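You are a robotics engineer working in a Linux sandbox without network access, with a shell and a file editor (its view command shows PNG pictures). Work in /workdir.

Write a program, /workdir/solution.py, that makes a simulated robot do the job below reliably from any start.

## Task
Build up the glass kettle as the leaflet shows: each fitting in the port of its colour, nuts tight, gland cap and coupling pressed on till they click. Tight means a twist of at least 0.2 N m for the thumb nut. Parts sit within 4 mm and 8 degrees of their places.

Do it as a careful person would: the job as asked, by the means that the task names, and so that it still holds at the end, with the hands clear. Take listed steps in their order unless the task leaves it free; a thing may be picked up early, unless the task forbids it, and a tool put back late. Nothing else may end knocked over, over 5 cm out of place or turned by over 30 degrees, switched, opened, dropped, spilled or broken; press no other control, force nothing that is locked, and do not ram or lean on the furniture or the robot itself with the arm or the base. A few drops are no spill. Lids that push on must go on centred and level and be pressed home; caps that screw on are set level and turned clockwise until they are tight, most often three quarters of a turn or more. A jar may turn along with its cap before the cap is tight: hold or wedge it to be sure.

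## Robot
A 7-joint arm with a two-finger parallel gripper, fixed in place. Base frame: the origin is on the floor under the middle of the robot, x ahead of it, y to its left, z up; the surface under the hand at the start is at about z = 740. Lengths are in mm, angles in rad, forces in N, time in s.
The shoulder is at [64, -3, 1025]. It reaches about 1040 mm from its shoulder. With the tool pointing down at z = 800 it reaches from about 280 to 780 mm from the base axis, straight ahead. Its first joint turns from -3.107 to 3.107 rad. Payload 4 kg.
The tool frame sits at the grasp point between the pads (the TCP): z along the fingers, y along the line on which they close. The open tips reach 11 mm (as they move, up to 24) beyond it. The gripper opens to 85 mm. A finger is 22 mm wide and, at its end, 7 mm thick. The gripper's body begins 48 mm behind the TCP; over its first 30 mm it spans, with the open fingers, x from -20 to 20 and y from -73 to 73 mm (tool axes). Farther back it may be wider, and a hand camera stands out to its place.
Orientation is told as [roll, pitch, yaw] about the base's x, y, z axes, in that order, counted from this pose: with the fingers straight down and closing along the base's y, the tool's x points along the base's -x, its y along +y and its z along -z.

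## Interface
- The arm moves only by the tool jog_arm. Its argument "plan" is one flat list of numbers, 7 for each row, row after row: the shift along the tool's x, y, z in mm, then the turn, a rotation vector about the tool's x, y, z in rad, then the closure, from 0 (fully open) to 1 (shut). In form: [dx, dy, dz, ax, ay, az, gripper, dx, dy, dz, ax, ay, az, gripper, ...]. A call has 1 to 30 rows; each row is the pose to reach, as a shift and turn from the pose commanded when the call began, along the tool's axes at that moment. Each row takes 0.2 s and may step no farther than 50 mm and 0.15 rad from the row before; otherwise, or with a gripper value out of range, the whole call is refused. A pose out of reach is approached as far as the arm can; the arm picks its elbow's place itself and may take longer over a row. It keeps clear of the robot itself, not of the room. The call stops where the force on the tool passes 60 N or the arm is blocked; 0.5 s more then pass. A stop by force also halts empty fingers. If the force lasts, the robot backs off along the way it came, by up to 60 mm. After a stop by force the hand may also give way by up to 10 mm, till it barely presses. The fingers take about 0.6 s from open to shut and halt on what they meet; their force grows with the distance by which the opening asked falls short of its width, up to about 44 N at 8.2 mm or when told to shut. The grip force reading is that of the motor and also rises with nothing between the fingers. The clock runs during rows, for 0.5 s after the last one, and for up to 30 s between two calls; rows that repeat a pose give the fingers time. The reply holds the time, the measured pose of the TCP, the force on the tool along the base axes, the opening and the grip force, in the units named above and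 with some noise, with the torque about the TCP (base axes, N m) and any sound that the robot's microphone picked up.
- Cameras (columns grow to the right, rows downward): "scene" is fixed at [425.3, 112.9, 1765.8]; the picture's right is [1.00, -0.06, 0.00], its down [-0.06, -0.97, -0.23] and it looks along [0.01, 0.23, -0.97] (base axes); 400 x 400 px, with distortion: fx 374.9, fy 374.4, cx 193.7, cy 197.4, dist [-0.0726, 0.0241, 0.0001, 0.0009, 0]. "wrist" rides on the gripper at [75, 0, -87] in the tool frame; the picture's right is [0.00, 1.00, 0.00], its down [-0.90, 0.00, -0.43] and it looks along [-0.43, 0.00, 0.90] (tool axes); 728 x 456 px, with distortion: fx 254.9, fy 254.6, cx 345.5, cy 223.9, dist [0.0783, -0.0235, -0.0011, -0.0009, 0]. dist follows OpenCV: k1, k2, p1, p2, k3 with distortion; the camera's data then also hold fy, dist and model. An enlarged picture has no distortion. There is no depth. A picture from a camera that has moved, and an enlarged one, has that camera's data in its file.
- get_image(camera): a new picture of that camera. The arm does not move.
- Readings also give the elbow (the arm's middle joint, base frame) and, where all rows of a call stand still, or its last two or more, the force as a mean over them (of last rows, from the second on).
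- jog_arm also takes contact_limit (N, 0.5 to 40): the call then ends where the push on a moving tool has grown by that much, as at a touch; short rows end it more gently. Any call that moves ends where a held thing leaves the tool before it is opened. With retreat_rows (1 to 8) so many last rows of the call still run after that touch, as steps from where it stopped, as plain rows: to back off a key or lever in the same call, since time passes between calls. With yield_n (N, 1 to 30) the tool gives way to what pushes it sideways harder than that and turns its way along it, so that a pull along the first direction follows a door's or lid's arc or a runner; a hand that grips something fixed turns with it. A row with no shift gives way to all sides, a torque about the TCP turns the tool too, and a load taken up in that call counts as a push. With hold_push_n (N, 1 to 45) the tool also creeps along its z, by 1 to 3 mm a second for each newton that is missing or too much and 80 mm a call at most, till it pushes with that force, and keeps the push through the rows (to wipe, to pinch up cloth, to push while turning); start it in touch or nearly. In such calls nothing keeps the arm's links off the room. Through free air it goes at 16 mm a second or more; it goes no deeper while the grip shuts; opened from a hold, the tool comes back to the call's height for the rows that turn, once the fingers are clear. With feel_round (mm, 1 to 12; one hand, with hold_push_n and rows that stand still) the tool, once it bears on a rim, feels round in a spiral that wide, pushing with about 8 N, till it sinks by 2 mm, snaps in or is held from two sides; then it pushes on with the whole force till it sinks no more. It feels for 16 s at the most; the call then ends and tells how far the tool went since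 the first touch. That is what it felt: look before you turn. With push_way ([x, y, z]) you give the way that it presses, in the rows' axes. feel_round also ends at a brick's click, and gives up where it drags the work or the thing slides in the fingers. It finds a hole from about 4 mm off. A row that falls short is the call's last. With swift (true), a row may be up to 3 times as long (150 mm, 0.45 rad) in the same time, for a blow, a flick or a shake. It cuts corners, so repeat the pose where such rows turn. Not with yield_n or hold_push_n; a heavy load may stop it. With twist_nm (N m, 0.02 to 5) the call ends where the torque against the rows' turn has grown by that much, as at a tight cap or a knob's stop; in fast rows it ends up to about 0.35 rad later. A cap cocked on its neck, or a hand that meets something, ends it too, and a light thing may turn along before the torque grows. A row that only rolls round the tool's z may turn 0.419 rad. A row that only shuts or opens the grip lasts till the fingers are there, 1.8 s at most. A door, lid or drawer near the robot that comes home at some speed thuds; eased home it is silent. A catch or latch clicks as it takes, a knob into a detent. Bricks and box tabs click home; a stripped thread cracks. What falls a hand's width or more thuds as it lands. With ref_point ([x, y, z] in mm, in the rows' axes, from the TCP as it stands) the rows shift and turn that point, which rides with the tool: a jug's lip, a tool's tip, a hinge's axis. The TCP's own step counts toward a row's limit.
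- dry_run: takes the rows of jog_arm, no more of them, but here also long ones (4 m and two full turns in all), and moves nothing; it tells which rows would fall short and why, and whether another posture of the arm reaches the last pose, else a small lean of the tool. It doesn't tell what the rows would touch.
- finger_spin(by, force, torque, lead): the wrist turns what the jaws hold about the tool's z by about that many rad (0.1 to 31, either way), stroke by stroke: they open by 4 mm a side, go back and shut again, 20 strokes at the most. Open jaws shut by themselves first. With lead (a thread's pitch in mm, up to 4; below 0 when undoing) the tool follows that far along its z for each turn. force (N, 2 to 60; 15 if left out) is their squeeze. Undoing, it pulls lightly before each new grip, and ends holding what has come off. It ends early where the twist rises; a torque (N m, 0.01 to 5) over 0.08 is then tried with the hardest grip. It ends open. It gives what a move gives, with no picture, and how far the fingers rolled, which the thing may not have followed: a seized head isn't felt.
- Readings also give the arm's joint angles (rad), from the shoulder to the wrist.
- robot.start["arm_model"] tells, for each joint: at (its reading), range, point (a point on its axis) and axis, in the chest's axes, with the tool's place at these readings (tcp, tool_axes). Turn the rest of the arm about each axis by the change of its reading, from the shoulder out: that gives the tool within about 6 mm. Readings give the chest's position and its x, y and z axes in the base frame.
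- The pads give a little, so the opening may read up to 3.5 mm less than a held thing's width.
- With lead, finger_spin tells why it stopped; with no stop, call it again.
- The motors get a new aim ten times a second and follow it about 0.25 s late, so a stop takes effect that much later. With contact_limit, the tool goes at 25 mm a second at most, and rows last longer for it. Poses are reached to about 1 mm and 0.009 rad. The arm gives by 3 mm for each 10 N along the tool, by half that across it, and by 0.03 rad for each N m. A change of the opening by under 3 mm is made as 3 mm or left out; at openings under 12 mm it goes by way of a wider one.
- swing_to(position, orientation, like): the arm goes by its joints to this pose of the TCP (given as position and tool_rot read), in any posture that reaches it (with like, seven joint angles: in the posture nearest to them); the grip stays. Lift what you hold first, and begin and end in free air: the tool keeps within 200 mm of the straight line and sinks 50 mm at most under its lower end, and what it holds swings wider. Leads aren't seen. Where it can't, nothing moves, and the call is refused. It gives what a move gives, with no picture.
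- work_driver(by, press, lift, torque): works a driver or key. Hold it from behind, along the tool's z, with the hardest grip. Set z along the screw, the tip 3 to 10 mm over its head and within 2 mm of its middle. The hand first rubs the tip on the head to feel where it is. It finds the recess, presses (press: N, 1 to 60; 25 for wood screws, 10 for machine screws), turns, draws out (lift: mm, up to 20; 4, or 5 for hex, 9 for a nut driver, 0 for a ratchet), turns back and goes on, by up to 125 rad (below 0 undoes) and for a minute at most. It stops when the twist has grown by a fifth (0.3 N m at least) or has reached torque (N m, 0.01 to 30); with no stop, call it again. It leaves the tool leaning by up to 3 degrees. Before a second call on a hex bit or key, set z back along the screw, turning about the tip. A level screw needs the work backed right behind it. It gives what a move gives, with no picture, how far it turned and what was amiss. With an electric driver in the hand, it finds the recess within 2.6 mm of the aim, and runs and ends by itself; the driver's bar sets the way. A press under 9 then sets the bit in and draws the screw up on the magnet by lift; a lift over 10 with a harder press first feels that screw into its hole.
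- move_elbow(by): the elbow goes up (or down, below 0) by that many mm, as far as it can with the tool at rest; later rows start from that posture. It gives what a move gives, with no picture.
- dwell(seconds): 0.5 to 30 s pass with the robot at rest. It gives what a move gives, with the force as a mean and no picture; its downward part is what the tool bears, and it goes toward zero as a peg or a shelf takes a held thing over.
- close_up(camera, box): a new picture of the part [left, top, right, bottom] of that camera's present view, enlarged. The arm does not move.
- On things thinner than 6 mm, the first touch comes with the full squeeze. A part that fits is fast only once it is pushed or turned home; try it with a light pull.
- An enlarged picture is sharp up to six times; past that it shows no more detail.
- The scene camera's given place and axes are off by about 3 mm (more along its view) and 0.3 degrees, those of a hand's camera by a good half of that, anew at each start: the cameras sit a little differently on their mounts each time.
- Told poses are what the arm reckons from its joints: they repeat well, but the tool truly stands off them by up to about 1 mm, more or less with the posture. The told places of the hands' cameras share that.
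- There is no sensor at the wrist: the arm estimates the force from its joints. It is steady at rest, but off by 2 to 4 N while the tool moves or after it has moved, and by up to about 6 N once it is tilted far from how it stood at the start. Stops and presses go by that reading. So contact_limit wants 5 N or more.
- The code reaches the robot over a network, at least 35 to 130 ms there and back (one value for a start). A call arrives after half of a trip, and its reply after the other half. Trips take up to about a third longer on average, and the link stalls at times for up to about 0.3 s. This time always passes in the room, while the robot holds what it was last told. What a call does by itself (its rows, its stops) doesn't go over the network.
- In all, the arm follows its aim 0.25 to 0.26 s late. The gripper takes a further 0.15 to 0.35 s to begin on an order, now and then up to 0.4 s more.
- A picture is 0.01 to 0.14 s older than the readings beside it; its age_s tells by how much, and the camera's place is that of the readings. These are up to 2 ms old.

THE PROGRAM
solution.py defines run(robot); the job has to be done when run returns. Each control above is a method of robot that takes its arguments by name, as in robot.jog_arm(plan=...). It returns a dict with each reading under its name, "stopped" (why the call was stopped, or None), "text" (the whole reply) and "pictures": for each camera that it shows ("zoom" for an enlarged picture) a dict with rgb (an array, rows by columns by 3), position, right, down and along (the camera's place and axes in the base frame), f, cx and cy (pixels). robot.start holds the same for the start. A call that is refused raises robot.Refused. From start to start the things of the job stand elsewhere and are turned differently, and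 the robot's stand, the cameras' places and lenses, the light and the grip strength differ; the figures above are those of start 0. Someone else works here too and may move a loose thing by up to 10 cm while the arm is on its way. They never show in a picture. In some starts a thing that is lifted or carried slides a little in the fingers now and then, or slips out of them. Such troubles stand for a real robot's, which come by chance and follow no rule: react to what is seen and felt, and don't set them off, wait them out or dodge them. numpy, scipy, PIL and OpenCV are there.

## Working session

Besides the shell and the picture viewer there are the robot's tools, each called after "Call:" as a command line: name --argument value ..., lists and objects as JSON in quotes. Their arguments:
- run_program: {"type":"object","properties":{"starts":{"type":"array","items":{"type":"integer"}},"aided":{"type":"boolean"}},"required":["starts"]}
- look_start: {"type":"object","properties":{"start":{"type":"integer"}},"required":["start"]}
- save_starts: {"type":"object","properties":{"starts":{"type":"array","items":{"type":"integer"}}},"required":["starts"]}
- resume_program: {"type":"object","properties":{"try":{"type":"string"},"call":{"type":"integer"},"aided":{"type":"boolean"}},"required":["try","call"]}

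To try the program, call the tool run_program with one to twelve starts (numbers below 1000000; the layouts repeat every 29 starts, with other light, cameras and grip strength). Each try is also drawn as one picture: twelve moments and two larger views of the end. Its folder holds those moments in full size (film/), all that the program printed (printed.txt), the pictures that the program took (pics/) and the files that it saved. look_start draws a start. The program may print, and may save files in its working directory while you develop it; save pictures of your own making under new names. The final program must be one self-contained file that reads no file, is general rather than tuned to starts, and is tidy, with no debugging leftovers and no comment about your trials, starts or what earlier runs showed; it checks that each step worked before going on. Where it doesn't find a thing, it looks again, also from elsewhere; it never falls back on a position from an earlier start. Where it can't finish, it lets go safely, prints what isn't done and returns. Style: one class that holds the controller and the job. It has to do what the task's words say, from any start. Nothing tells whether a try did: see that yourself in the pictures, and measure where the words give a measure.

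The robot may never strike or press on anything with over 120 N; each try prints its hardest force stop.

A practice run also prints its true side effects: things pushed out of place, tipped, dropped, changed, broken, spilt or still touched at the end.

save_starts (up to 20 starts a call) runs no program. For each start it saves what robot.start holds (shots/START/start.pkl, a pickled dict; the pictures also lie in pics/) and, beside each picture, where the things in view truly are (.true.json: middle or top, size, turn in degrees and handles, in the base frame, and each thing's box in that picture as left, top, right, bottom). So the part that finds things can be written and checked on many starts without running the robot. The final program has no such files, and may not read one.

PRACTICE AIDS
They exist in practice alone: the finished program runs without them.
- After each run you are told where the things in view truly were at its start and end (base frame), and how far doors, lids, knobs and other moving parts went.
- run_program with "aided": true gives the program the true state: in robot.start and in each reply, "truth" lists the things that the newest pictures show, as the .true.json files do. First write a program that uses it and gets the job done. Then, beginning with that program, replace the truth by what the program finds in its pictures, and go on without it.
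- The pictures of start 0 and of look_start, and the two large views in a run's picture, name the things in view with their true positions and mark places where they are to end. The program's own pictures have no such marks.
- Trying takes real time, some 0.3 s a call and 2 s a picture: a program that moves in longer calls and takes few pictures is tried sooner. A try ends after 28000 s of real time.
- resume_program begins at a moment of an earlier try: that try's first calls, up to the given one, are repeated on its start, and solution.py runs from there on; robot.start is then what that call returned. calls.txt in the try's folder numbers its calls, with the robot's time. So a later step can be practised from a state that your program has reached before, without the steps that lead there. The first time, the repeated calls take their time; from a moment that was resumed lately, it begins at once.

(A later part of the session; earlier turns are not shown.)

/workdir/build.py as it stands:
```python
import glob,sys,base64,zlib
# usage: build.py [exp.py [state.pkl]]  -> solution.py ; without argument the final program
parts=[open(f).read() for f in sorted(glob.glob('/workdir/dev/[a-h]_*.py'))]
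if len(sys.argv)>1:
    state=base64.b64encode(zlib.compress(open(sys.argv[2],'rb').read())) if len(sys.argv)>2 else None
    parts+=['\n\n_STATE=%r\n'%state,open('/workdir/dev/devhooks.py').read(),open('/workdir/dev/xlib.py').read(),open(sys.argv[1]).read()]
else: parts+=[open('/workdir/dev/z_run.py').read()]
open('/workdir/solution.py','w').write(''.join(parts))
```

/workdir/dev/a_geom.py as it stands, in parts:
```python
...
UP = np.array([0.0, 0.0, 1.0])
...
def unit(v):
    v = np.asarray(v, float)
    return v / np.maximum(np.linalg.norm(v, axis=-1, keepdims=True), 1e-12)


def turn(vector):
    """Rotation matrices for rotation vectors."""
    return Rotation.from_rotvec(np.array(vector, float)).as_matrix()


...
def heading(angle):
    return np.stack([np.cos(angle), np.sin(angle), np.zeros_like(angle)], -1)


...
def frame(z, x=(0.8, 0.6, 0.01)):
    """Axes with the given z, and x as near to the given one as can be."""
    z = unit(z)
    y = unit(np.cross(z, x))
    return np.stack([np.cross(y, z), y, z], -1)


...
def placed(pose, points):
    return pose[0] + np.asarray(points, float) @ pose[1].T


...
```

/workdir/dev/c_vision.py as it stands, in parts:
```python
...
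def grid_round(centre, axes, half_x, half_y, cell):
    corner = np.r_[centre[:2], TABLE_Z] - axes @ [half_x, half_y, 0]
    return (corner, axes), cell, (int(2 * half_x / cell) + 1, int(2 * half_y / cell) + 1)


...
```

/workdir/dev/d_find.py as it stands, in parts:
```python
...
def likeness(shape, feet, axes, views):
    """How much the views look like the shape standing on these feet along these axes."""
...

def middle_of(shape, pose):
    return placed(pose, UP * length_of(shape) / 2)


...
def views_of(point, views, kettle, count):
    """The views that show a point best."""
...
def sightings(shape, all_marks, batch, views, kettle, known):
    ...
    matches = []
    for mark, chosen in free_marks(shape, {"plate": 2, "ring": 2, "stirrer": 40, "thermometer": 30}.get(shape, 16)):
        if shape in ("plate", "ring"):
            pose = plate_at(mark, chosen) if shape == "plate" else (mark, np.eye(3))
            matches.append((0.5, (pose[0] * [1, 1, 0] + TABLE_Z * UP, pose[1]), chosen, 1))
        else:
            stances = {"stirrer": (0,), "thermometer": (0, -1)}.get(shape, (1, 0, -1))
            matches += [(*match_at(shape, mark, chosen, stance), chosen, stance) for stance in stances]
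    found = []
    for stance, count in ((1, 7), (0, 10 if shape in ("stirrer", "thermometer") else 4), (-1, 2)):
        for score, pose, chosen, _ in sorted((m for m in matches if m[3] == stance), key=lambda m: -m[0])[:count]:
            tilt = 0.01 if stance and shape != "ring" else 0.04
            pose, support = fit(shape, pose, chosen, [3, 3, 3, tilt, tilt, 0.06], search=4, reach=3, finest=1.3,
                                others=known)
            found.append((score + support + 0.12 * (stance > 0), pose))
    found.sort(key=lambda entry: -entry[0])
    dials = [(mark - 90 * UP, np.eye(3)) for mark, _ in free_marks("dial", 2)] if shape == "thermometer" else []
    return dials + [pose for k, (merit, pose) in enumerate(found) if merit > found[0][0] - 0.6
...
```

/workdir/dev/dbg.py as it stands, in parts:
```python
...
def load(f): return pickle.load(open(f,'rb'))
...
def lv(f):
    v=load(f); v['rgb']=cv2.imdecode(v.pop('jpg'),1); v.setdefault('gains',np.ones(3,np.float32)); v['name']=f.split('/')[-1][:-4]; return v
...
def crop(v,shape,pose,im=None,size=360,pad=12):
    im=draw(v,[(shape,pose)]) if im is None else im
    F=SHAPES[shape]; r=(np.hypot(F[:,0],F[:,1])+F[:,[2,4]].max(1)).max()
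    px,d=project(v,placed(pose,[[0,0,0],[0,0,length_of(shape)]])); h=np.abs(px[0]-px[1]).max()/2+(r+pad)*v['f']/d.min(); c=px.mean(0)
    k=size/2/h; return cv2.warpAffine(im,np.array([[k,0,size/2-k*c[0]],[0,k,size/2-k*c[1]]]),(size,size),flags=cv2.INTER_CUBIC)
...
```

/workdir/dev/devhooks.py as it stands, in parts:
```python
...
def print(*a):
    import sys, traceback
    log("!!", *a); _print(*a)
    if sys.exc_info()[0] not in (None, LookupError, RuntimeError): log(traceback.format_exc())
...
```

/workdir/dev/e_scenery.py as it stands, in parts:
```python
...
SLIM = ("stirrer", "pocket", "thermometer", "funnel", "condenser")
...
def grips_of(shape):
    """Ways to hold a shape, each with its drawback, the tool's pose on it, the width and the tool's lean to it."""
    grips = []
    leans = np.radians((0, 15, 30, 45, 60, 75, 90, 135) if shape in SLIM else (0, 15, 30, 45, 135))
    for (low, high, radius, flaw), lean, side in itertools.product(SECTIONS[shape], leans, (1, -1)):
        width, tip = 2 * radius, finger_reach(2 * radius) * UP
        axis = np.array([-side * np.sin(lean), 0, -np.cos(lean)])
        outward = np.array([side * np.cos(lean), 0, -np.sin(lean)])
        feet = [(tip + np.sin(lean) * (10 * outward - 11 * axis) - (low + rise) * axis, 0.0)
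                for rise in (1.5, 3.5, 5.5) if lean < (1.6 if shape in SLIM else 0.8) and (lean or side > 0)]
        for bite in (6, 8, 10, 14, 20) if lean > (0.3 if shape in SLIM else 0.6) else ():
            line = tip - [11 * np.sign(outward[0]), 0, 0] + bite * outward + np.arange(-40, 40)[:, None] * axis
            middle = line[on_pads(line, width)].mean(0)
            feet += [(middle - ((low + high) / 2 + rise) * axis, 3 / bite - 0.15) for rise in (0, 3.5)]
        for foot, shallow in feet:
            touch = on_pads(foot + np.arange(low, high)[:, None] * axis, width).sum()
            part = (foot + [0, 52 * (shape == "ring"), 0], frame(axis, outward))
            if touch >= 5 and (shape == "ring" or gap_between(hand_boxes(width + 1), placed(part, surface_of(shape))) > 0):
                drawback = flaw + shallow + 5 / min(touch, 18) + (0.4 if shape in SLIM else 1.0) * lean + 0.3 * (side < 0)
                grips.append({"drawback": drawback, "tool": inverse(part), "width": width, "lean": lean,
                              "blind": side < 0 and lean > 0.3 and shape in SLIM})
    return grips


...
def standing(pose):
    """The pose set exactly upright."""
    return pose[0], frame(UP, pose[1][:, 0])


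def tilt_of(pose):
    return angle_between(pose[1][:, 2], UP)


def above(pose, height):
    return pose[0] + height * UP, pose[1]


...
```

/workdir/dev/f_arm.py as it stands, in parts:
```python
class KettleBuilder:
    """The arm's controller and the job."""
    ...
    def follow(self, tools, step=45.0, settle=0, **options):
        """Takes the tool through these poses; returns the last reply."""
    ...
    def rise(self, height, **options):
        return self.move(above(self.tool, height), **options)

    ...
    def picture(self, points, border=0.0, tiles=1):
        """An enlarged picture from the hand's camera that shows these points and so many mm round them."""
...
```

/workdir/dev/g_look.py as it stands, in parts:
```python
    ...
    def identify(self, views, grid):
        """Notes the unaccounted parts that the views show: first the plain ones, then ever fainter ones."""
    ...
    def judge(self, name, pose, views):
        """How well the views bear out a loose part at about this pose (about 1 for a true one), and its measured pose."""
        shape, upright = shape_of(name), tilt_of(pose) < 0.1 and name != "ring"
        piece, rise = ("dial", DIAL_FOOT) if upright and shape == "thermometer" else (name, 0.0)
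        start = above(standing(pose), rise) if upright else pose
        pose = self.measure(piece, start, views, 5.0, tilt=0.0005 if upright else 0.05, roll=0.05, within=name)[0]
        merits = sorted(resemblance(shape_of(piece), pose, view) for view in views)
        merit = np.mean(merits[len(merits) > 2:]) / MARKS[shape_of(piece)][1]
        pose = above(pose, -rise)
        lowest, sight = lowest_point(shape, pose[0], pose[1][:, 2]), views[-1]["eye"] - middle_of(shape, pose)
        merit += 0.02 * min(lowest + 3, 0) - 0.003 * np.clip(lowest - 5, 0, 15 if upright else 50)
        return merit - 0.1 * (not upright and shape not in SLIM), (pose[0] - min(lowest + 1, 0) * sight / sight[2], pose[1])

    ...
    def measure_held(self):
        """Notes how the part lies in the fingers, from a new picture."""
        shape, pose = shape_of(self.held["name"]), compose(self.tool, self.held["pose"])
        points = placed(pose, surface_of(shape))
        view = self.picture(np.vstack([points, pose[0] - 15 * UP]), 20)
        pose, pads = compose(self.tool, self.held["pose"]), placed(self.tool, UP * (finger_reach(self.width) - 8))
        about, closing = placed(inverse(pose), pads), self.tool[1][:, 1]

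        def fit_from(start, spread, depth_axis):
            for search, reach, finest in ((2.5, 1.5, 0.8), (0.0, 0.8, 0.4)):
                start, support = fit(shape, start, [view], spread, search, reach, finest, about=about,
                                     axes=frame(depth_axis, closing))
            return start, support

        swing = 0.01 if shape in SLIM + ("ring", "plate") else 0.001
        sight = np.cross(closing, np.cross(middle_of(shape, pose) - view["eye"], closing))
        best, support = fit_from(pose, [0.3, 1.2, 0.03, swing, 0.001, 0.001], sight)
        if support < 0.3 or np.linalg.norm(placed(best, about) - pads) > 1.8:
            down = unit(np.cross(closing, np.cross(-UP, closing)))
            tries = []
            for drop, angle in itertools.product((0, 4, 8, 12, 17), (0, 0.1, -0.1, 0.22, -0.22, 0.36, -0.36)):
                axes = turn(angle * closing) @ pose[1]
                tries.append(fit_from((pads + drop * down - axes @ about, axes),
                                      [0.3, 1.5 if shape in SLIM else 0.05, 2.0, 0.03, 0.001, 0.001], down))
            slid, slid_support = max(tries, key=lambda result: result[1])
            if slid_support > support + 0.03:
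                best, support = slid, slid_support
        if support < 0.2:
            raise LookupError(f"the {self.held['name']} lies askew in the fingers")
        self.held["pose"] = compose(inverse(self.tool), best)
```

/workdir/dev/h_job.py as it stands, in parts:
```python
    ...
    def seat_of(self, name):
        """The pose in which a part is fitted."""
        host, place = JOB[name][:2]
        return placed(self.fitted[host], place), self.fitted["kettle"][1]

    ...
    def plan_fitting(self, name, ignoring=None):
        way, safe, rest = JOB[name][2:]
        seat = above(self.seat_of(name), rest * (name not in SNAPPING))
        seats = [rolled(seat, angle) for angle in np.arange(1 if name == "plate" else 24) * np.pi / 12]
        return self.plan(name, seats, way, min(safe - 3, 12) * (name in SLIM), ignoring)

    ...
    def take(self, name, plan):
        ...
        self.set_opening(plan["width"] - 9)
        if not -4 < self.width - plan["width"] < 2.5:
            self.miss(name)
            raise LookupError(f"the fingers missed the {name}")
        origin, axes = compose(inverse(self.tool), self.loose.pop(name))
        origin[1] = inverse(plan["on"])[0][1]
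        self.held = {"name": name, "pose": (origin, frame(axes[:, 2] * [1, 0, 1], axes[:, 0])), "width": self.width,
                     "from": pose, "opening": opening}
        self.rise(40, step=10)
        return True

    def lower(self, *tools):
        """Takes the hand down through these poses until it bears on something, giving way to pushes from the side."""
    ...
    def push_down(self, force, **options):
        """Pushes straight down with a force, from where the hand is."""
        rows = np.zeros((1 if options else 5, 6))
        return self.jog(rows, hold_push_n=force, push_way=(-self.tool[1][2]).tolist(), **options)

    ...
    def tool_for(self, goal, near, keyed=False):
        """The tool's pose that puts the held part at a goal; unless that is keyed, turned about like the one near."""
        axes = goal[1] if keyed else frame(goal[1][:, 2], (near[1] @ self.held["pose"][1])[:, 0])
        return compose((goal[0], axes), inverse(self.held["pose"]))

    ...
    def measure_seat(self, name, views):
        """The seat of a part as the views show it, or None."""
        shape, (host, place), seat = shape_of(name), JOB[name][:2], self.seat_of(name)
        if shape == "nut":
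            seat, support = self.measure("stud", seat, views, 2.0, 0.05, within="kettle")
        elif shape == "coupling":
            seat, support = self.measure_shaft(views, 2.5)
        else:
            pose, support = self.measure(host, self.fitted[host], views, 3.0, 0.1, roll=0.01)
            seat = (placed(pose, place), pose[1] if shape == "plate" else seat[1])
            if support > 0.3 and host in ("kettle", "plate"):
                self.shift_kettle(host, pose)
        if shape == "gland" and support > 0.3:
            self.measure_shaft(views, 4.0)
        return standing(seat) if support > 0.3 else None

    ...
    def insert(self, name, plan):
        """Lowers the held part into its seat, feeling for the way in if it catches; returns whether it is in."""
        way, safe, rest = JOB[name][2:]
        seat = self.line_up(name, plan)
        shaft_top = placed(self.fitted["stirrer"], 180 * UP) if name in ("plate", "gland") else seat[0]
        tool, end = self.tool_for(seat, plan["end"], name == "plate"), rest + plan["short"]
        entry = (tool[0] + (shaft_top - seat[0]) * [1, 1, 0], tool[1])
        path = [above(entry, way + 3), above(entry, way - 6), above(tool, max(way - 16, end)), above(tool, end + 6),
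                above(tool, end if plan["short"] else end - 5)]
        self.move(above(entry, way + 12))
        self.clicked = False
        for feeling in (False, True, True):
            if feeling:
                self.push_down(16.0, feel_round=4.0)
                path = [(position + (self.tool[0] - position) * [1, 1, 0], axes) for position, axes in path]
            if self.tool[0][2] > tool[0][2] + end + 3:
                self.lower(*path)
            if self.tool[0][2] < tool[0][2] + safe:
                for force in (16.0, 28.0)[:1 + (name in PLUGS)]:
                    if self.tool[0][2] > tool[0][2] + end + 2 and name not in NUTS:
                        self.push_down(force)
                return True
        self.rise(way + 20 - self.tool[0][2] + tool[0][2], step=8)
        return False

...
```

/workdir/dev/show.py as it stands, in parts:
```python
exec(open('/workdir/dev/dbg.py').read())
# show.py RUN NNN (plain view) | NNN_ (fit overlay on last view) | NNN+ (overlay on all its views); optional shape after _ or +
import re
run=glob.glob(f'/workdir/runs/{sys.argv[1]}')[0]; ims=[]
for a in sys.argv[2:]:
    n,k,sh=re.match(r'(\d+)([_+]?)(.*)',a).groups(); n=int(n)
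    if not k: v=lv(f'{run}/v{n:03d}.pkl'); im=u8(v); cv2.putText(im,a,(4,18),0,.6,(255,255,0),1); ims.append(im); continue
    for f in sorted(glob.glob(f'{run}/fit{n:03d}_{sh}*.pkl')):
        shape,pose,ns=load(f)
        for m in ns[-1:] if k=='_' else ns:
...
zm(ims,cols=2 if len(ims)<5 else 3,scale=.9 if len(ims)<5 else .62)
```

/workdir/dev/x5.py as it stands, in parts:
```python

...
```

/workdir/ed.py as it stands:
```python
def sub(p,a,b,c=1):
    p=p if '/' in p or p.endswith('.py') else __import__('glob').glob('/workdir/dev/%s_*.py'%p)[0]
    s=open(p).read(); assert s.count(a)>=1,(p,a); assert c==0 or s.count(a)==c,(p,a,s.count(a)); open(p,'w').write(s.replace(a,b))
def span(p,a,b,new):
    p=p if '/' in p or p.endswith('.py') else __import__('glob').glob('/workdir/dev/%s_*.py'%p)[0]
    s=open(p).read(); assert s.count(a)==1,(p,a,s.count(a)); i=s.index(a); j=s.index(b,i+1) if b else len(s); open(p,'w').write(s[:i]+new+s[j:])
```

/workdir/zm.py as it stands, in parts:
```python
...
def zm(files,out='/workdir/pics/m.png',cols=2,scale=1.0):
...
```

```bash
cd /workdir && OMP_NUM_THREADS=1 python3 dev/t27.py thermometer funnel condenser | sort -k2,2 ; cat runs/029_start85/printed.txt | tail -8; python3 -c "
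import json;T=json.load(open('/workdir/shots/0/pics/'+[f for f in __import__('os').listdir('/workdir/shots/0/pics') if 'scene.true' in f][0]))
T=T if isinstance(T,list) else T.get('things',T)
print([t for t in T if 'paddle' in t['name']])"
```

```text
77#627 cond was   0.3   4.1   0.9   -1 | old  -0.7   3.6   0.4   -1 | new  -1.6   3.8   2.4   -1 sup 0.53 a 0.06
79#561 cond was  -0.9  -3.0   0.2   -1 | old  -1.1  -4.1   0.1   -1 | new -10.0  -3.5   3.7    4 sup 0.49 a -0.12
80#554 cond was   0.1   0.6   3.5   -1 | old  -0.5   0.8   3.9    0 | new  -0.5   0.8   3.9   -0 sup 0.46 a 0.00
81#561 cond was   1.0  -3.0  -2.0   -0 | old   0.5  -2.1  -1.5    0 | new   0.3  -2.0  -0.9   -0 sup 0.62 a 0.00
82#468 cond was   3.7   0.6  -0.7    0 | old   3.1   0.8  -0.9    0 | new   2.7   0.8  -0.1   -0 sup 0.45 a 0.00
83#542 cond was  -1.0   2.8   0.6    0 | old  -1.4   3.7   0.3    0 | new  -2.3   3.6   2.3    0 sup 0.52 a 0.00
84#602 cond was  -2.1  -2.6   0.5   -0 | old  -1.9  -2.6   0.5    0 | new  -2.6  -2.5   1.8    0 sup 0.51 a 0.00
86#484 cond was   0.2  -2.5   0.2   -0 | old   1.2  -2.8   0.6    0 | new   0.7  -2.8   1.5    0 sup 0.59 a 0.00
77#479 funn was  -1.2   1.0  -0.0   -0 | old  -0.1  -0.2   0.4    0 | new  -0.1  -0.2   0.5   -0 sup 0.60 a -0.06
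77#516 funn was  -2.5   0.3  -0.0    1 | old  -0.3  -0.4   0.8    1 | new  -0.3  -0.4   0.8    1 sup 0.64 a -0.18
77#553 funn was  -1.7  -0.3  -0.5   -1 | old  -0.1  -0.4   0.4   -1 | new  -0.2  -0.4   0.5   -1 sup 0.57 a 0.06
79#454 funn was  -0.8   0.1  -0.2   -0 | old   0.0  -0.4  -0.3    0 | new   0.0  -0.4   0.3    0 sup 0.66 a -0.12
80#437 funn was   0.5   0.3  -0.5   -1 | old  -0.3  -0.7   0.6    0 | new  -0.3  -0.7   0.6   -0 sup 0.57 a -0.18
81#487 funn was  -0.2  -0.1   0.1    0 | old  -0.3  -0.6   0.5    1 | new  -0.5  -0.6   0.9    0 sup 0.57 a 0.30
82#403 funn was  -1.6   0.7  -0.8   -1 | old  -0.4   0.7  -0.3   -1 | new  -0.4   0.7   0.1   -1 sup 0.61 a -0.12
83#479 funn was  -0.7  -0.5  -0.2    0 | old   0.1   0.0   0.1    0 | new  -0.4  -0.0   0.9    1 sup 0.40 a -0.30
84#524 funn was  -0.2  -0.1   0.3   -0 | old   0.1  -0.2   0.3    0 | new   0.0  -0.2   0.9    1 sup 0.62 a 0.18
86#422 funn was  -0.1   0.2   0.2    0 | old   0.2  -0.5   0.1    0 | new   0.2  -0.5   0.0    0 sup 0.54 a -0.12
77#359 ther was   0.1  -0.0  -0.1   -0 | old   0.8  -0.7   0.9    0 | new   0.0  -0.5   2.0    0 sup 0.70 a -0.06
77#400 ther was   0.4  -0.1  -0.4   -0 | old   0.5   0.0   0.8    1 | new  -0.5  -0.1   2.3    1 sup 0.74 a 0.18
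77#442 ther was  -0.7  -0.4  -0.2   -0 | old  -0.6  -0.6   0.7    0 | new  -1.3  -0.6   1.4   -0 sup 0.70 a 0.18
79#372 ther was  -2.7   0.3   0.5   -2 | old  -1.1  -0.1   0.8   -1 | new  -0.6  -0.1   0.5   -1 sup 0.78 a 0.00
80#394 ther was  -0.3  -0.4  -0.6   -1 | old   0.4  -0.9   0.6    0 | new  -0.7  -0.9   1.9   -0 sup 0.74 a 0.18
81#446 ther was   0.6  -0.2  -1.7   -0 | old   0.8   0.2  -1.3    0 | new  -0.4   0.1   0.8    0 sup 0.64 a 0.12
82#362 ther was   0.1  -0.5  -0.7   -2 | old  -0.2  -0.3   0.4    0 | new  -1.0  -0.3   1.6    0 sup 0.65 a 0.12
83#438 ther was   0.5   0.5  -1.6   -1 | old   0.6   0.7  -0.5    0 | new  -1.0   0.8   1.7   -0 sup 0.71 a 0.24
84#483 ther was   0.8   0.6  -0.4   -1 | old   0.4   0.7   0.4    0 | new  -0.9   0.8   1.8   -1 sup 0.74 a 0.24
86#381 ther was   0.1   0.5  -0.3   -2 | old  -0.3   0.5   0.8    0 | new  -1.0   0.5   1.8    0 sup 0.76 a 0.24
Trying again: the thermometer isn't where it was.
Trying again: the stirrer doesn't sit in its place.
Trying again: the stirrer isn't where it was.
[{'name': 'paddle stirrer', 'centre': [551.0, 563.0, 755.0], 'size': [51.0, 51.0, 180.0], 'yaw': 75.0, 'tilt': 96, 'foot_top_z': [709.0, 800.0], 'box': [198, 111, 257, 137]}]
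```

```bash
cd /workdir && for r in 028_start76 028_start78 029_start85; do W=140 ./S $r | grep -A5 -m1 "INSERT stirrer"; done; python3 dev/show.py 029_start85 $(ls runs/029_start85 | grep -E '^v(19[0-9]|2[01][0-9])' | cut -c2-4 | tail -6)
```

```text
INSERT stirrer True [-0.37 0.37 0.87]
MEASURE 203 shaft d [-8.42 -6.05 0.12] tilt 0.0 rel [ -1.66 -10.23 191.11] tiltabs 0.1 support 0.12 
CHECK stirrer None
!! Trying again: the stirrer doesn't sit in its place.
PLAN stirrer cost 0.47 on [ 0. 0. 170.] lean 0 pickz -1.00 open 32 rel 32 short 0 cpu 1.1 
MEASURE 221 stirrer d [-3.45 0.45 0.34] tilt 0.0 rel [-2.64 -2.33 26.34] tiltabs 0.0 support 0.17 ERR [ 24.5 -11.9 14.3] -38
```

View /workdir/pics/m.png

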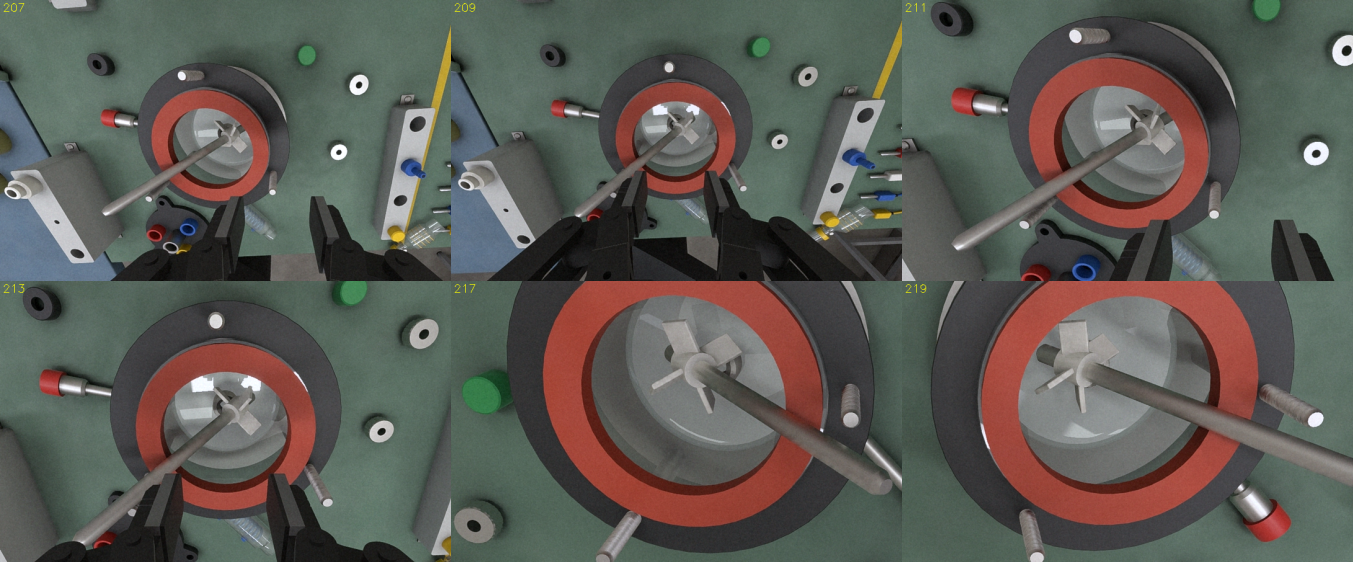

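```bash
cd /workdir && cp -r dev dev_ctx7 && python3 - <<'E'
from ed import *
sub('d','''def middle_of(shape, pose):''','''def leaning_in(kettle, views):
    """The likeliest poses of the stirrer, if it leans on the ring inside the kettle."""
    floor = [(x, y, 28) for x, y in itertools.product(range(-36, 37, 6), repeat=2) if np.hypot(x, y) < 38]
    rests = placed(kettle, 40 * heading(np.arange(72) * np.pi / 36) + 114 * UP)
    feet = np.repeat(placed(kettle, floor), len(rests), 0)
    axes = unit(np.tile(rests, (len(floor), 1)) - feet)
    return [(feet[k], frame(axes[k])) for k in np.argsort(-likeness("stirrer", feet, axes, views))[:6]]


def middle_of(shape, pose):''')
sub('d','''    found = []
    for stance, count in ((1, 7), (0, 10 if shape in ("stirrer", "thermometer") else 4), (-1, 2)):''','''    inside = views_of(placed(kettle, 112 * UP), views, kettle, 4)
    if shape == "stirrer" and batch == 0 and len(inside) > 1:
        matches += [(0.5, pose, inside, 0) for pose in leaning_in(kettle, inside)]
    found = []
    for stance, count in ((1, 7), (0, 10 if shape in ("stirrer", "thermometer") else 4), (-1, 2)):''')
E
for r in 028_start76 028_start78; do W=150 ./S $r | grep -E "!!|IDENT|stirrer" | head -12; ls runs/$r | grep -E "^v" | tr '\n' ' ' | cut -c 200-900; echo; done
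```

```text
PLAN stirrer cost 2.25 on [ 2.83 -16.26 104.71] lean 75 pickz -0.93 open 32 rel 24 short 0 cpu 5.9 
MEASURE 149 stirrer d [ 2.22 2.84 -1.67] tilt 0.3 rel [-115.35 135.79 26.13] tiltabs 96.9 support 0.61 ERR [0.4 1. 0.4] 1
JUDGE stirrer [145,147,149] [ 432. -370. 757.] tilt 97 merit 1.10
HELD 160 stirrer [0.41 0.06 0.24] [ 0. -0.19 -0.01] support 0.51 cpu 0.1 ERR [ 3.8 1.3 -0.7] -1 was ERR [ 3.9 1.4 -0.3] -1
!! Trying again: the stirrer slipped out of the fingers.
!! Trying again: the stirrer isn't to be found.
PLAN stirrer cost 0.58 on [ 0. 0. 170.] lean 0 pickz -0.87 open 32 rel 32 short 0 cpu 3.2 
MEASURE 405 stirrer d [ 0.67 0.51 -6.85] tilt 0.3 rel [-274.43 222.12 -0.77] tiltabs 29.4 support 0.22 ERR [340. 41.4 -36.3] 1
JUDGE stirrer [397,401,405] [ 575. -426. 819.] tilt 29 merit 0.49
!! Trying again: the stirrer isn't where it was.
!! DEV LIMIT
083.pkl v090.pkl v091.pkl v096.pkl v097.pkl v102.pkl v103.pkl v110.pkl v111.pkl v115.pkl v117.pkl v126.pkl v127.pkl v129.pkl v139.pkl v141.pkl v145.pkl v147.pkl v149.pkl v159.pkl v160.pkl v162.pkl v180.pkl v187.pkl v192.pkl v199.pkl v206.pkl v207.pkl v214.pkl v215.pkl v222.pkl v223.pkl v230.pkl v231.pkl v236.pkl v237.pkl v242.pkl v243.pkl v248.pkl v249.pkl v256.pkl v257.pkl v262.pkl v263.pkl v268.pkl v269.pkl v274.pkl v275.pkl v282.pkl v283.pkl v292.pkl v299.pkl v304.pkl v311.pkl v318.pkl v319.pkl v326.pkl v327.pkl v332.pkl v333.pkl v338.pkl v339.pkl v346.pkl v347.pkl v354.pkl v355.pkl v360.pkl v361.pkl v366.pkl v367.pkl v374.pkl v375.pkl v380.pkl v381.pkl v386.pkl v387.pkl v392.pkl v393.pkl 

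PLAN stirrer cost 1.84 on [ -2.83 16.26 108.21] lean 75 pickz -0.93 open 32 rel 24 short 0 cpu 7.2 
MEASURE 148 stirrer d [ 1.04 1.71 -2.6 ] tilt 0.2 rel [-298.02 81.77 25.57] tiltabs 96.2 support 0.71 ERR [ 0.2 -0.1 0.4] 0
JUDGE stirrer [142,146,148] [618. -16. 758.] tilt 96 merit 1.12
HELD 160 stirrer [-0.71 -0.37 -0.41] [-0. 0.29 0.01] support 0.45 cpu 0.1 ERR [-3.5 -1.3 -0.6] 1 was ERR [-3.3 -0.9 -1.4] 1
!! Trying again: the stirrer slipped out of the fingers.
PLAN stirrer None cpu 0.6 
PLAN stirrer None cpu 0.6 leeway 3
PLAN stirrer None cpu 0.6 leeway 6
PLAN stirrer None cpu 2.7 leeway 6
PLAN stirrer None cpu 2.6 leeway 6
PLAN stirrer None cpu 2.6 leeway 6
PLAN stirrer None cpu 0.6 leeway 9
083.pkl v090.pkl v091.pkl v096.pkl v097.pkl v102.pkl v103.pkl v108.pkl v109.pkl v113.pkl v115.pkl v124.pkl v125.pkl v127.pkl v136.pkl v138.pkl v142.pkl v146.pkl v148.pkl v159.pkl v160.pkl v162.pkl v180.pkl v187.pkl v192.pkl v199.pkl v206.pkl v207.pkl v214.pkl v215.pkl v220.pkl v221.pkl v228.pkl v229.pkl v236.pkl v237.pkl v242.pkl v243.pkl v248.pkl v249.pkl v256.pkl v257.pkl v264.pkl v265.pkl v270.pkl v271.pkl v276.pkl v277.pkl v282.pkl v283.pkl v287.pkl v289.pkl v291.pkl v300.pkl v305.pkl v310.pkl v315.pkl v319.pkl v321.pkl v323.pkl 
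```

```bash
cd /workdir && W=190 ./C 028_start76 160 176; W=190 ./C 028_start78 162 176; cat > dev/t28.py <<'E'
exec(open('/workdir/dev/dbg.py').read())
src=''.join(open(f).read() for f in sorted(glob.glob('/workdir/dev/[a-h]_*.py'))); exec(src)
for run,ns in (('028_start76',(180,187,192,199)),('028_start78',(180,187,192,199))):
    st=sorted(glob.glob(f'runs/{run}/state_*ring.pkl'))[0]; k=KettleBuilder.__new__(KettleBuilder); k.__dict__.update(load(st)[1])
    k.loose.pop('stirrer'); k.setbacks=1
    views=[lv(f'runs/{run}/v{n:03d}.pkl') for n in ns]; c=k.fitted['kettle'][0]; t=time.time()
    J=k.judge_in
    def j(*a):
        r=J(*a); print('  judged',round(r[0],2),middle_of('stirrer',r[1]).round(),round(np.degrees(tilt_of(r[1])))); return r
    k.judge_in=j
    k.identify(views,grid_round(c,np.eye(3),190,190,2.5)); p=k.loose.get('stirrer')
    print(run,c.round(),p and (middle_of('stirrer',p).round(),np.degrees(tilt_of(p))),time.time()-t)
    if p:
        print(k.plan_fitting('stirrer'))
        zm([crop(v,'stirrer',p) for v in views],cols=4,out=f'pics/m{run[-2:]}.png') if 0 else None
E
OMP_NUM_THREADS=1 python3 dev/t28.py
```

```text
 #161 t196 j 5 p [282.5,-436.5,988.5] f [2.1,2.4,-1.4] w 10.0 60.2 
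MEASURE 162 kettle d [-3.21 -0.57 0.38] tilt 0.0 rel [ 2.66 -1.89 0.38] tiltabs 0.0 support 0.31 
 #163 t197 j 1 p [279.6,-436.4,972.3] f [2.3,1.5,0.0] w 10.0 59.5 
 #164 t198 j 4 CL p [279.7,-436.4,964.2] f [2.0,0.3,-0.2] w 10.0 59.5 
 #165 t200 j 4 CL p [279.7,-437.6,955.1] f [2.4,1.1,-0.2] w 10.0 59.4 
 #166 t201 j 5 CL p [279.5,-436.6,944.8] f [2.2,1.7,-0.9] w 10.0 59.9 
 #167 t205 j 14 CL p [279.5,-436.3,884.6] f [1.1,1.5,0.2] w 10.0 59.7 14: TOUCH 
 #168 t206 j 4 CL p [279.7,-436.2,884.6] f [1.6,1.4,1.4] w 10.0 59.9 3: TOUCH 
 #169 t223 j 1 {push: 16.0,'feel_round': 4.0} p [280.1,-437.6,883.5] f [-0.6,1.6,7.1] w 9.7 59.9 {'the tool went since the first touch': [0.2,-1.4,-1.1]}
 #170 t225 j 3 CL p [279.6,-437.8,883.1] f [1.3,1.3,1.5] w 9.7 59.7 3: TOUCH 
 #171 t228 j 1 {push: 16.0,'feel_round': 4.0} p [279.4,-434.5,879.6] f [1.5,0.4,1.9] w 0.0 47.4 1: the held thing left the tool; the commanded pose is now the measured one {'the tool went si
!! Trying again: the stirrer slipped out of the fingers.
 #172 t229 j 1 p [280.9,-436.5,880.8] f [4.9,-4.1,0.8] w 39.7 0.1 
 #173 t231 j 1 {'contact_limit': 15.0} p [279.8,-434.4,920.5] f [1.2,2.1,1.0] w 40.0 0.1 
 #174 t232 j 1 p [279.8,-434.4,920.2] f [1.1,1.9,0.9] w 40.0 0.0 
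 #175 t235 swing 0 p [327.0,-390.5,1049.8] f [0.8,0.0,-1.3] w 40.0 0.0 
 #176 t236 j 2 p [327.4,-390.4,1049.1] f [-0.2,1.6,-0.6] w 40.0 0.1 
 #163 t207 j 1 p [541.4,-234.6,975.7] f [2.0,0.6,-0.5] w 10.1 55.9 
 #164 t208 j 4 CL p [541.3,-233.8,966.7] f [3.6,-0.9,0.6] w 10.1 55.1 
 #165 t210 j 4 CL p [541.4,-233.5,957.6] f [3.3,0.6,-1.4] w 10.1 55.8 
 #166 t211 j 5 CL p [541.3,-233.8,947.5] f [3.1,0.6,0.2] w 10.1 55.5 
 #167 t215 j 14 CL p [541.6,-233.3,887.8] f [3.1,1.1,0.9] w 10.1 55.6 14: TOUCH 
 #168 t216 j 4 CL p [541.0,-233.4,888.0] f [2.7,0.5,0.7] w 10.1 55.4 4: TOUCH 
 #169 t234 j 1 {push: 16.0,'feel_round': 4.0} p [542.4,-233.5,886.8] f [4.0,0.7,5.8] w 10.1 56.1 {'the tool went since the first touch': [1.2,-0.1,-0.9]}
 #170 t235 j 3 CL p [541.9,-233.7,886.8] f [2.3,0.1,-0.4] w 10.1 55.2 3: TOUCH 
 #171 t243 j 1 {push: 16.0,'feel_round': 4.0} p [543.4,-235.1,882.1] f [3.4,0.0,0.5] w 0.0 44.1 1: the held thing left the tool; the commanded pose is now the measured one {'the tool went si
!! Trying again: the stirrer slipped out of the fingers.
 #172 t244 j 1 p [544.3,-234.2,883.2] f [3.3,0.6,2.7] w 40.0 0.2 
 #173 t246 j 1 {'contact_limit': 15.0} p [543.6,-235.5,922.5] f [1.9,1.3,-1.7] w 40.0 0.2 
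 #174 t247 j 1 p [543.5,-235.4,957.4] f [3.1,1.8,-1.8] w 40.0 0.0 
 #175 t253 swing 0 p [569.4,-215.1,1053.7] f [0.8,-0.1,0.0] w 40.0 0.1 
 #176 t254 j 2 p [571.0,-215.3,1054.8] f [1.0,0.3,-0.2] w 40.0 0.1 
  judged 0.64 [ 237. -468.  854.] 29
  judged 0.57 [ 112. -593.  824.] 39
  judged 0.0 [ 416. -213.  802.] 135
  judged 0.5 [ 514. -476.  805.] 129
  judged 0.0 [ 500. -506.  816.] 144
  judged 0.26 [  65. -592.  787.] 121
  judged 0.25 [ 217. -328.  830.] 146
  judged 0.0 [ 275. -355.  778.] 76
  judged 0.07 [ 191. -513.  760.] 101
  judged 0.07 [ 128. -515.  814.] 38
028_start76 [ 268. -445.  740.] (array([ 237., -468.,  854.]), np.float64(28.51000143648644)) 8.133900165557861
{'cost': np.float64(0.5547113008356395), 'on': (array([  0.   ,   0.   , 169.996]), array([[ 0.995,  0.097,  0.   ],
       [ 0.097, -0.995,  0.   ],
       [ 0.   ,  0.   , -1.   ]])), 'width': 10, 'opening': 32, 'goal': (array([ 268.058, -444.9  ,  766.   ]), array([[ 0.968,  0.252, -0.   ],
       [-0.252,  0.968,  0.   ],
       [ 0.   , -0.   ,  1.   ]])), 'end': (array([ 268.016, -444.863,  935.996]), array([[ 0.968, -0.252,  0.   ],
       [-0.252, -0.968, -0.   ],
       [ 0.   ,  0.   , -1.   ]])), 'short': np.int64(0), 'release': 32}
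  judged 0.58 [ 589. -220.  858.] 12
  judged 0.0 [ 785. -258.  810.] 138
  judged 0.0 [ 776. -326.  807.] 133
  judged 0.42 [ 697. -379.  821.] 145
  judged 0.34 [511.  -5. 813.] 141
  judged 0.22 [ 526. -183.  860.] 8
  judged 0.44 [ 419. -439.  839.] 157
  judged 0.0 [ 505. -466.  818.] 138
  judged 0.49 [ 687. -309.  825.] 150
  judged 0.19 [519. -52. 761.] 90
028_start78 [ 553. -226.  740.] None 10.821142196655273
```

```bash
cd /workdir && python3 - <<'E'
from ed import *
sub('d','''    if shape == "stirrer" and batch == 0 and len(inside) > 1:''','''    if shape == "stirrer" and batch == 0 and len(inside) > 1 and any(in_kettle(kettle, pose) for _, pose in known[1:]):''')
sub('d','''def leaning_in(kettle, views):''','''def in_kettle(kettle, pose):
    return np.linalg.norm((pose[0] - kettle[0])[:2]) < 45


def leaning_in(kettle, views):''')
sub('g','''        return merit - 0.1 * (not upright and shape not in SLIM), (pose''','''        merit += 0.25 * (shape == "stirrer" and in_kettle(self.fitted["kettle"], pose))  # its colours tell little there
        return merit - 0.1 * (not upright and shape not in SLIM), (pose''')
span('g','''        view = self.picture(np.vstack([points, pose[0] - 15 * UP]), 20)''','''        pose, pads =''','''        view = self.picture(np.vstack([points, pose[0] - 15 * UP]), 20, tiles=1 + (shape == "stirrer"))
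''')
span('g','''        if support < 0.3 or np.linalg.norm(placed(best, about) - pads) > 1.8:''','''        if support < 0.2:''','''        if shape in ("stirrer", "pocket") or support < 0.35 or np.linalg.norm(placed(best, about) - pads) > 1.8:
            down = unit(np.cross(closing, np.cross(-UP, closing)))
            spread = [0.3, 2.0 if shape in SLIM else 0.05, 2.0, 0.05, 0.001, 0.001]
            support += 0.02
            for drop, angle in itertools.product((0, 4, 8, 12, 17), np.linspace(-0.36, 0.36, 13)):
                axes = turn(angle * closing) @ pose[1]
                slid, slid_support = fit_from((pads + drop * down - axes @ about, axes), spread, down)
                slid_support -= 0.003 * np.linalg.norm(placed(slid, about) - pads)
                if slid_support > support:
                    best, support = slid, slid_support
''')
sub('e','''                drawback = flaw + shallow + 5 / min(touch, 18) + (0.4 if shape in SLIM else 1.0) * lean + 0.3 * (side < 0)
''','''                drawback = flaw + shallow + 5 / min(touch, 18) + (0.4 if shape in SLIM else 1.0) * lean + 0.3 * (side < 0)
                if shape == "stirrer":  # it is heavy enough to sag in the fingers
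                    drawback += abs((tip - foot) @ axis - 82) * np.sin(lean) * (0.01 + 0.1 * shallow)
''')
sub('h','''        self.rise(40, step=10)
        return True

    def lower''','''        if shape == "stirrer" and in_kettle(self.fitted["kettle"], pose):  # its blades have to pass the ring
            self.held["from"] = self.seat_of(name)
            self.follow([above(self.tool, 8), self.tool_for(above(self.seat_of(name), 35), self.tool)], step=10)
        self.rise(40, step=10)
        return True

    def lower''')
span('h','''        for feeling in (False, True, True):''','''            if self.tool[0][2] > tool[0][2] + end + 3:''','''        for hop in (0.0, 4.0, -8.0):
            if hop and name == "stirrer":  # feeling round would lever it out of the fingers
                aside = (self.tool[0] + hop * unit(np.cross(self.tool[1][:, 1], UP)), self.tool[1])
                self.follow([above(self.tool, 4), above(aside, 4)])
            elif hop:
                self.push_down(16.0, feel_round=4.0)
            if hop:
                path = [(position + (self.tool[0] - position) * [1, 1, 0], axes) for position, axes in path]
''')
sub('h','''            if support > 0.3 and host in ("kettle", "plate"):''','''            if support > 0.25 and host in ("kettle", "plate"):''')
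sub('h','''        if shape == "gland" and support > 0.3:''','''        if shape == "gland" and support > 0.25:''')
sub('h','''        return standing(seat) if support > 0.3 else None''','''        return standing(seat) if support > 0.25 else None''')
E
grep -h "MEASURE [0-9]* \(plate\|kettle\|stud\|gland\|pocket\|funnel\|condenser\|shaft\)" runs/029_start*/log.txt | sed -E 's/MEASURE [0-9]+ ([a-z]+).*support ([0-9.]+).*/\1 \2/' | sort | awk '{a[$1]=a[$1]" "$2} END{for(k in a)print k,a[k]}' | sed 's/ 0\./ /g'; OMP_NUM_THREADS=1 python3 dev/t28.py | grep -v "^ " | cut -c1-150
```

```text
gland  51 52 53 53 60 60 63 68 68 70 74 74 74 76 76 77 77 77 78 79 80
funnel  53 55 56 57 57 58 58 58 59 59 60 62 63 64 65 68 68 70 73 74 77 77
condenser  38 40 42 47 47 48 49 50 50 50 51 51 52 53 53 53 54 54 54 55 56 56 56 58 59 60
shaft  12 45 47 48 49 50 50 52 52 52 53 54 54 54 54 56 57 57 58 59 59 60 61 61 61 61 62 65 65
kettle  55 56 56 57 58 59 59 60 60 60 61 61 61 61 62 62 63 63 64 65 66 66 71 73 73
plate  26 27 46 47 47 47 48 48 51 52 52 52 55 56 56 57 57 59 60 60 60 60 61 62 62 62 62 63 63 64 65 66 66 66 66 68 70 73 73 75 75 76 77 77
pocket  45 45 46 51 52 52 55 56 57 58 58 59 60 63 63 64 64 65 67 68 70
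028_start76 [ 268. -445.  740.] (array([ 237., -468.,  854.]), np.float64(28.51000143648644)) 5.995479106903076
{'cost': np.float64(0.5547113008356395), 'on': (array([  0.   ,   0.   , 169.996]), array([[ 0.995,  0.097,  0.   ],
028_start78 [ 553. -226.  740.] (array([ 589., -220.,  858.]), np.float64(11.825417128022329)) 11.451850652694702
{'cost': np.float64(0.5591446567706692), 'on': (array([  0.   ,   0.   , 169.996]), array([[ 0.866,  0.5  ,  0.   ],
```

```bash
cd /workdir && python3 - <<'E'
from ed import *
sub('d','''    if shape == "stirrer" and batch == 0 and len(inside) > 1 and any(in_kettle(kettle, pose) for _, pose in known[1:]):''','''    ring_on = any(other == "ring" and in_kettle(kettle, pose) for other, pose in known)
    if shape == "stirrer" and batch == 0 and ring_on and len(inside) > 1:''')
E
cat dev/mock.py | head -60; OMP_NUM_THREADS=1 timeout 500 python3 dev/mock.py 83 85 2>&1 | tail -8; python3 build.py dev/x5.py; rm -rf runs/*/pics; du -sh runs
```

```text
# logic smoke test: fake kinematic robot + perfect vision, from a survey state.  usage: mock.py START [...]
exec(open('/workdir/dev/t23.py').read().split("if __name__")[0])
import traceback,warnings; warnings.simplefilter('ignore')
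def where(): return '>'.join(f.name for f in traceback.extract_stack()[2:-2] if f.name not in ('tr','t','follow','jog','move','complete'))
class Fake:
    class Refused(Exception): pass
    def __init__(s,k): s.k=k; s.tool=k.tool; s.q=k.joints; s.w=85.; s.t=0; s.n=0; s.least=99; s.worst=None
    def reply(s,stopped=None,**kw):
        s.n+=1
        return dict({'position':s.tool[0],'tool_rot':Rotation.from_matrix(s.tool[1]@TOOL_DOWN).as_euler('xyz'),'joint angles':s.q,'width':s.w,'contact_force':[0,0,0],'ft_torque':[0,0,0],'stopped':stopped},**kw)
    def jog_arm(s,plan,**o):
        rows=np.reshape(plan,(-1,7)); assert 1<=len(rows)<=30; ref=s.tool; last=np.zeros(6); s.t+=.2*len(rows)+.6
        for r in rows:
            assert np.linalg.norm(r[:3]-last[:3])<=50.01 and np.linalg.norm(turn_of(turn(r[3:6])@turn(last[3:]).T))<=(.42 if abs(r[3:5]).max()<1e-9 else .151),(r,last); last=r[:6]
            t=compose(ref,(r[:3],turn(r[3:6]))); q,m=s.k.solve(t[0][None],t[1][None],s.q[None])
            if m[0]<-.5: print('   unreachable',t[0],s.q.round(2),where(),list(s.k.fitted)[-1]); return s.reply('fell short')
            if ((q[0]<s.k.limits[:,0])|(q[0]>s.k.limits[:,1])).any(): print('   limit',q[0].round(2),where(),list(s.k.fitted)[-1])
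            s.tool,s.q=t,q[0]
            if s.k.travelling:
                room=s.k.room_at(t,s.k.surfaces())
                if room<s.least: s.least,s.worst=room,(s.k.held and s.k.held['name'],t[0].round())
        s.w=85*(1-rows[-1,6])
        if s.k.gripping: s.w=max(s.w,s.k.gripping)
        if s.k.held: s.w=s.k.held['width']
        return s.reply('twist' if 'twist_nm' in o and o['twist_nm']<.4 and False else None,heard='snap' if 'hold_push_n' in o else None)
    def swing_to(s,position,orientation,like):
        s.tool=(np.array(position),Rotation.from_euler('xyz',orientation).as_matrix()@TOOL_DOWN); s.q=np.array(like); s.t+=3; return s.reply()
def mock(k):
    k.robot=Fake(k); k.gripping=0; k.travelling=False
    k.picture=lambda *a,**kw: dict(k.camera_at(k.tool))
    k.measure=lambda name,pose,*a,**kw:(pose,.8)
    k.judge=lambda name,pose,views:(1.,pose)
    k.measure_held=lambda:None
    k.find_kettle=k.survey=lambda:None
    take,travel=k.take,k.travel
    def t(name,plan):
        k.gripping=plan['width']; r=take(name,plan); k.gripping=0; return r
    def tr(tool):
        k.travelling=True; r=travel(tool); k.travelling=False; return r
    k.take,k.travel=t,tr
    k.tighten_nuts=lambda:k.fitted.update({n:k.seat_of(n) for n in NUTS})
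    return k
if __name__=='__main__':
  KettleBuilder(type('R',(),{'start':load('/workdir/shots/0/start.pkl')})).obstacles()
  for s in sys.argv[1:]:
    k=mock(state(f'*_start{s}/state_*survey.pkl')); t0=time.process_time(); k.build()
    print(s,'calls',k.robot.n,'time %.0f'%k.robot.t,'least room %.1f'%k.robot.least,k.robot.worst,'cpu %.0f'%(time.process_time()-t0),flush=True)
The kettle is built up.
83 calls 386 time 585 least room 0.7 ('funnel', array([486., 317., 997.])) cpu 19
The kettle is built up.
85 calls 427 time 651 least room 0.5 ('thermometer', array([ 418.,  298., 1013.])) cpu 32
1.4G	runs
```

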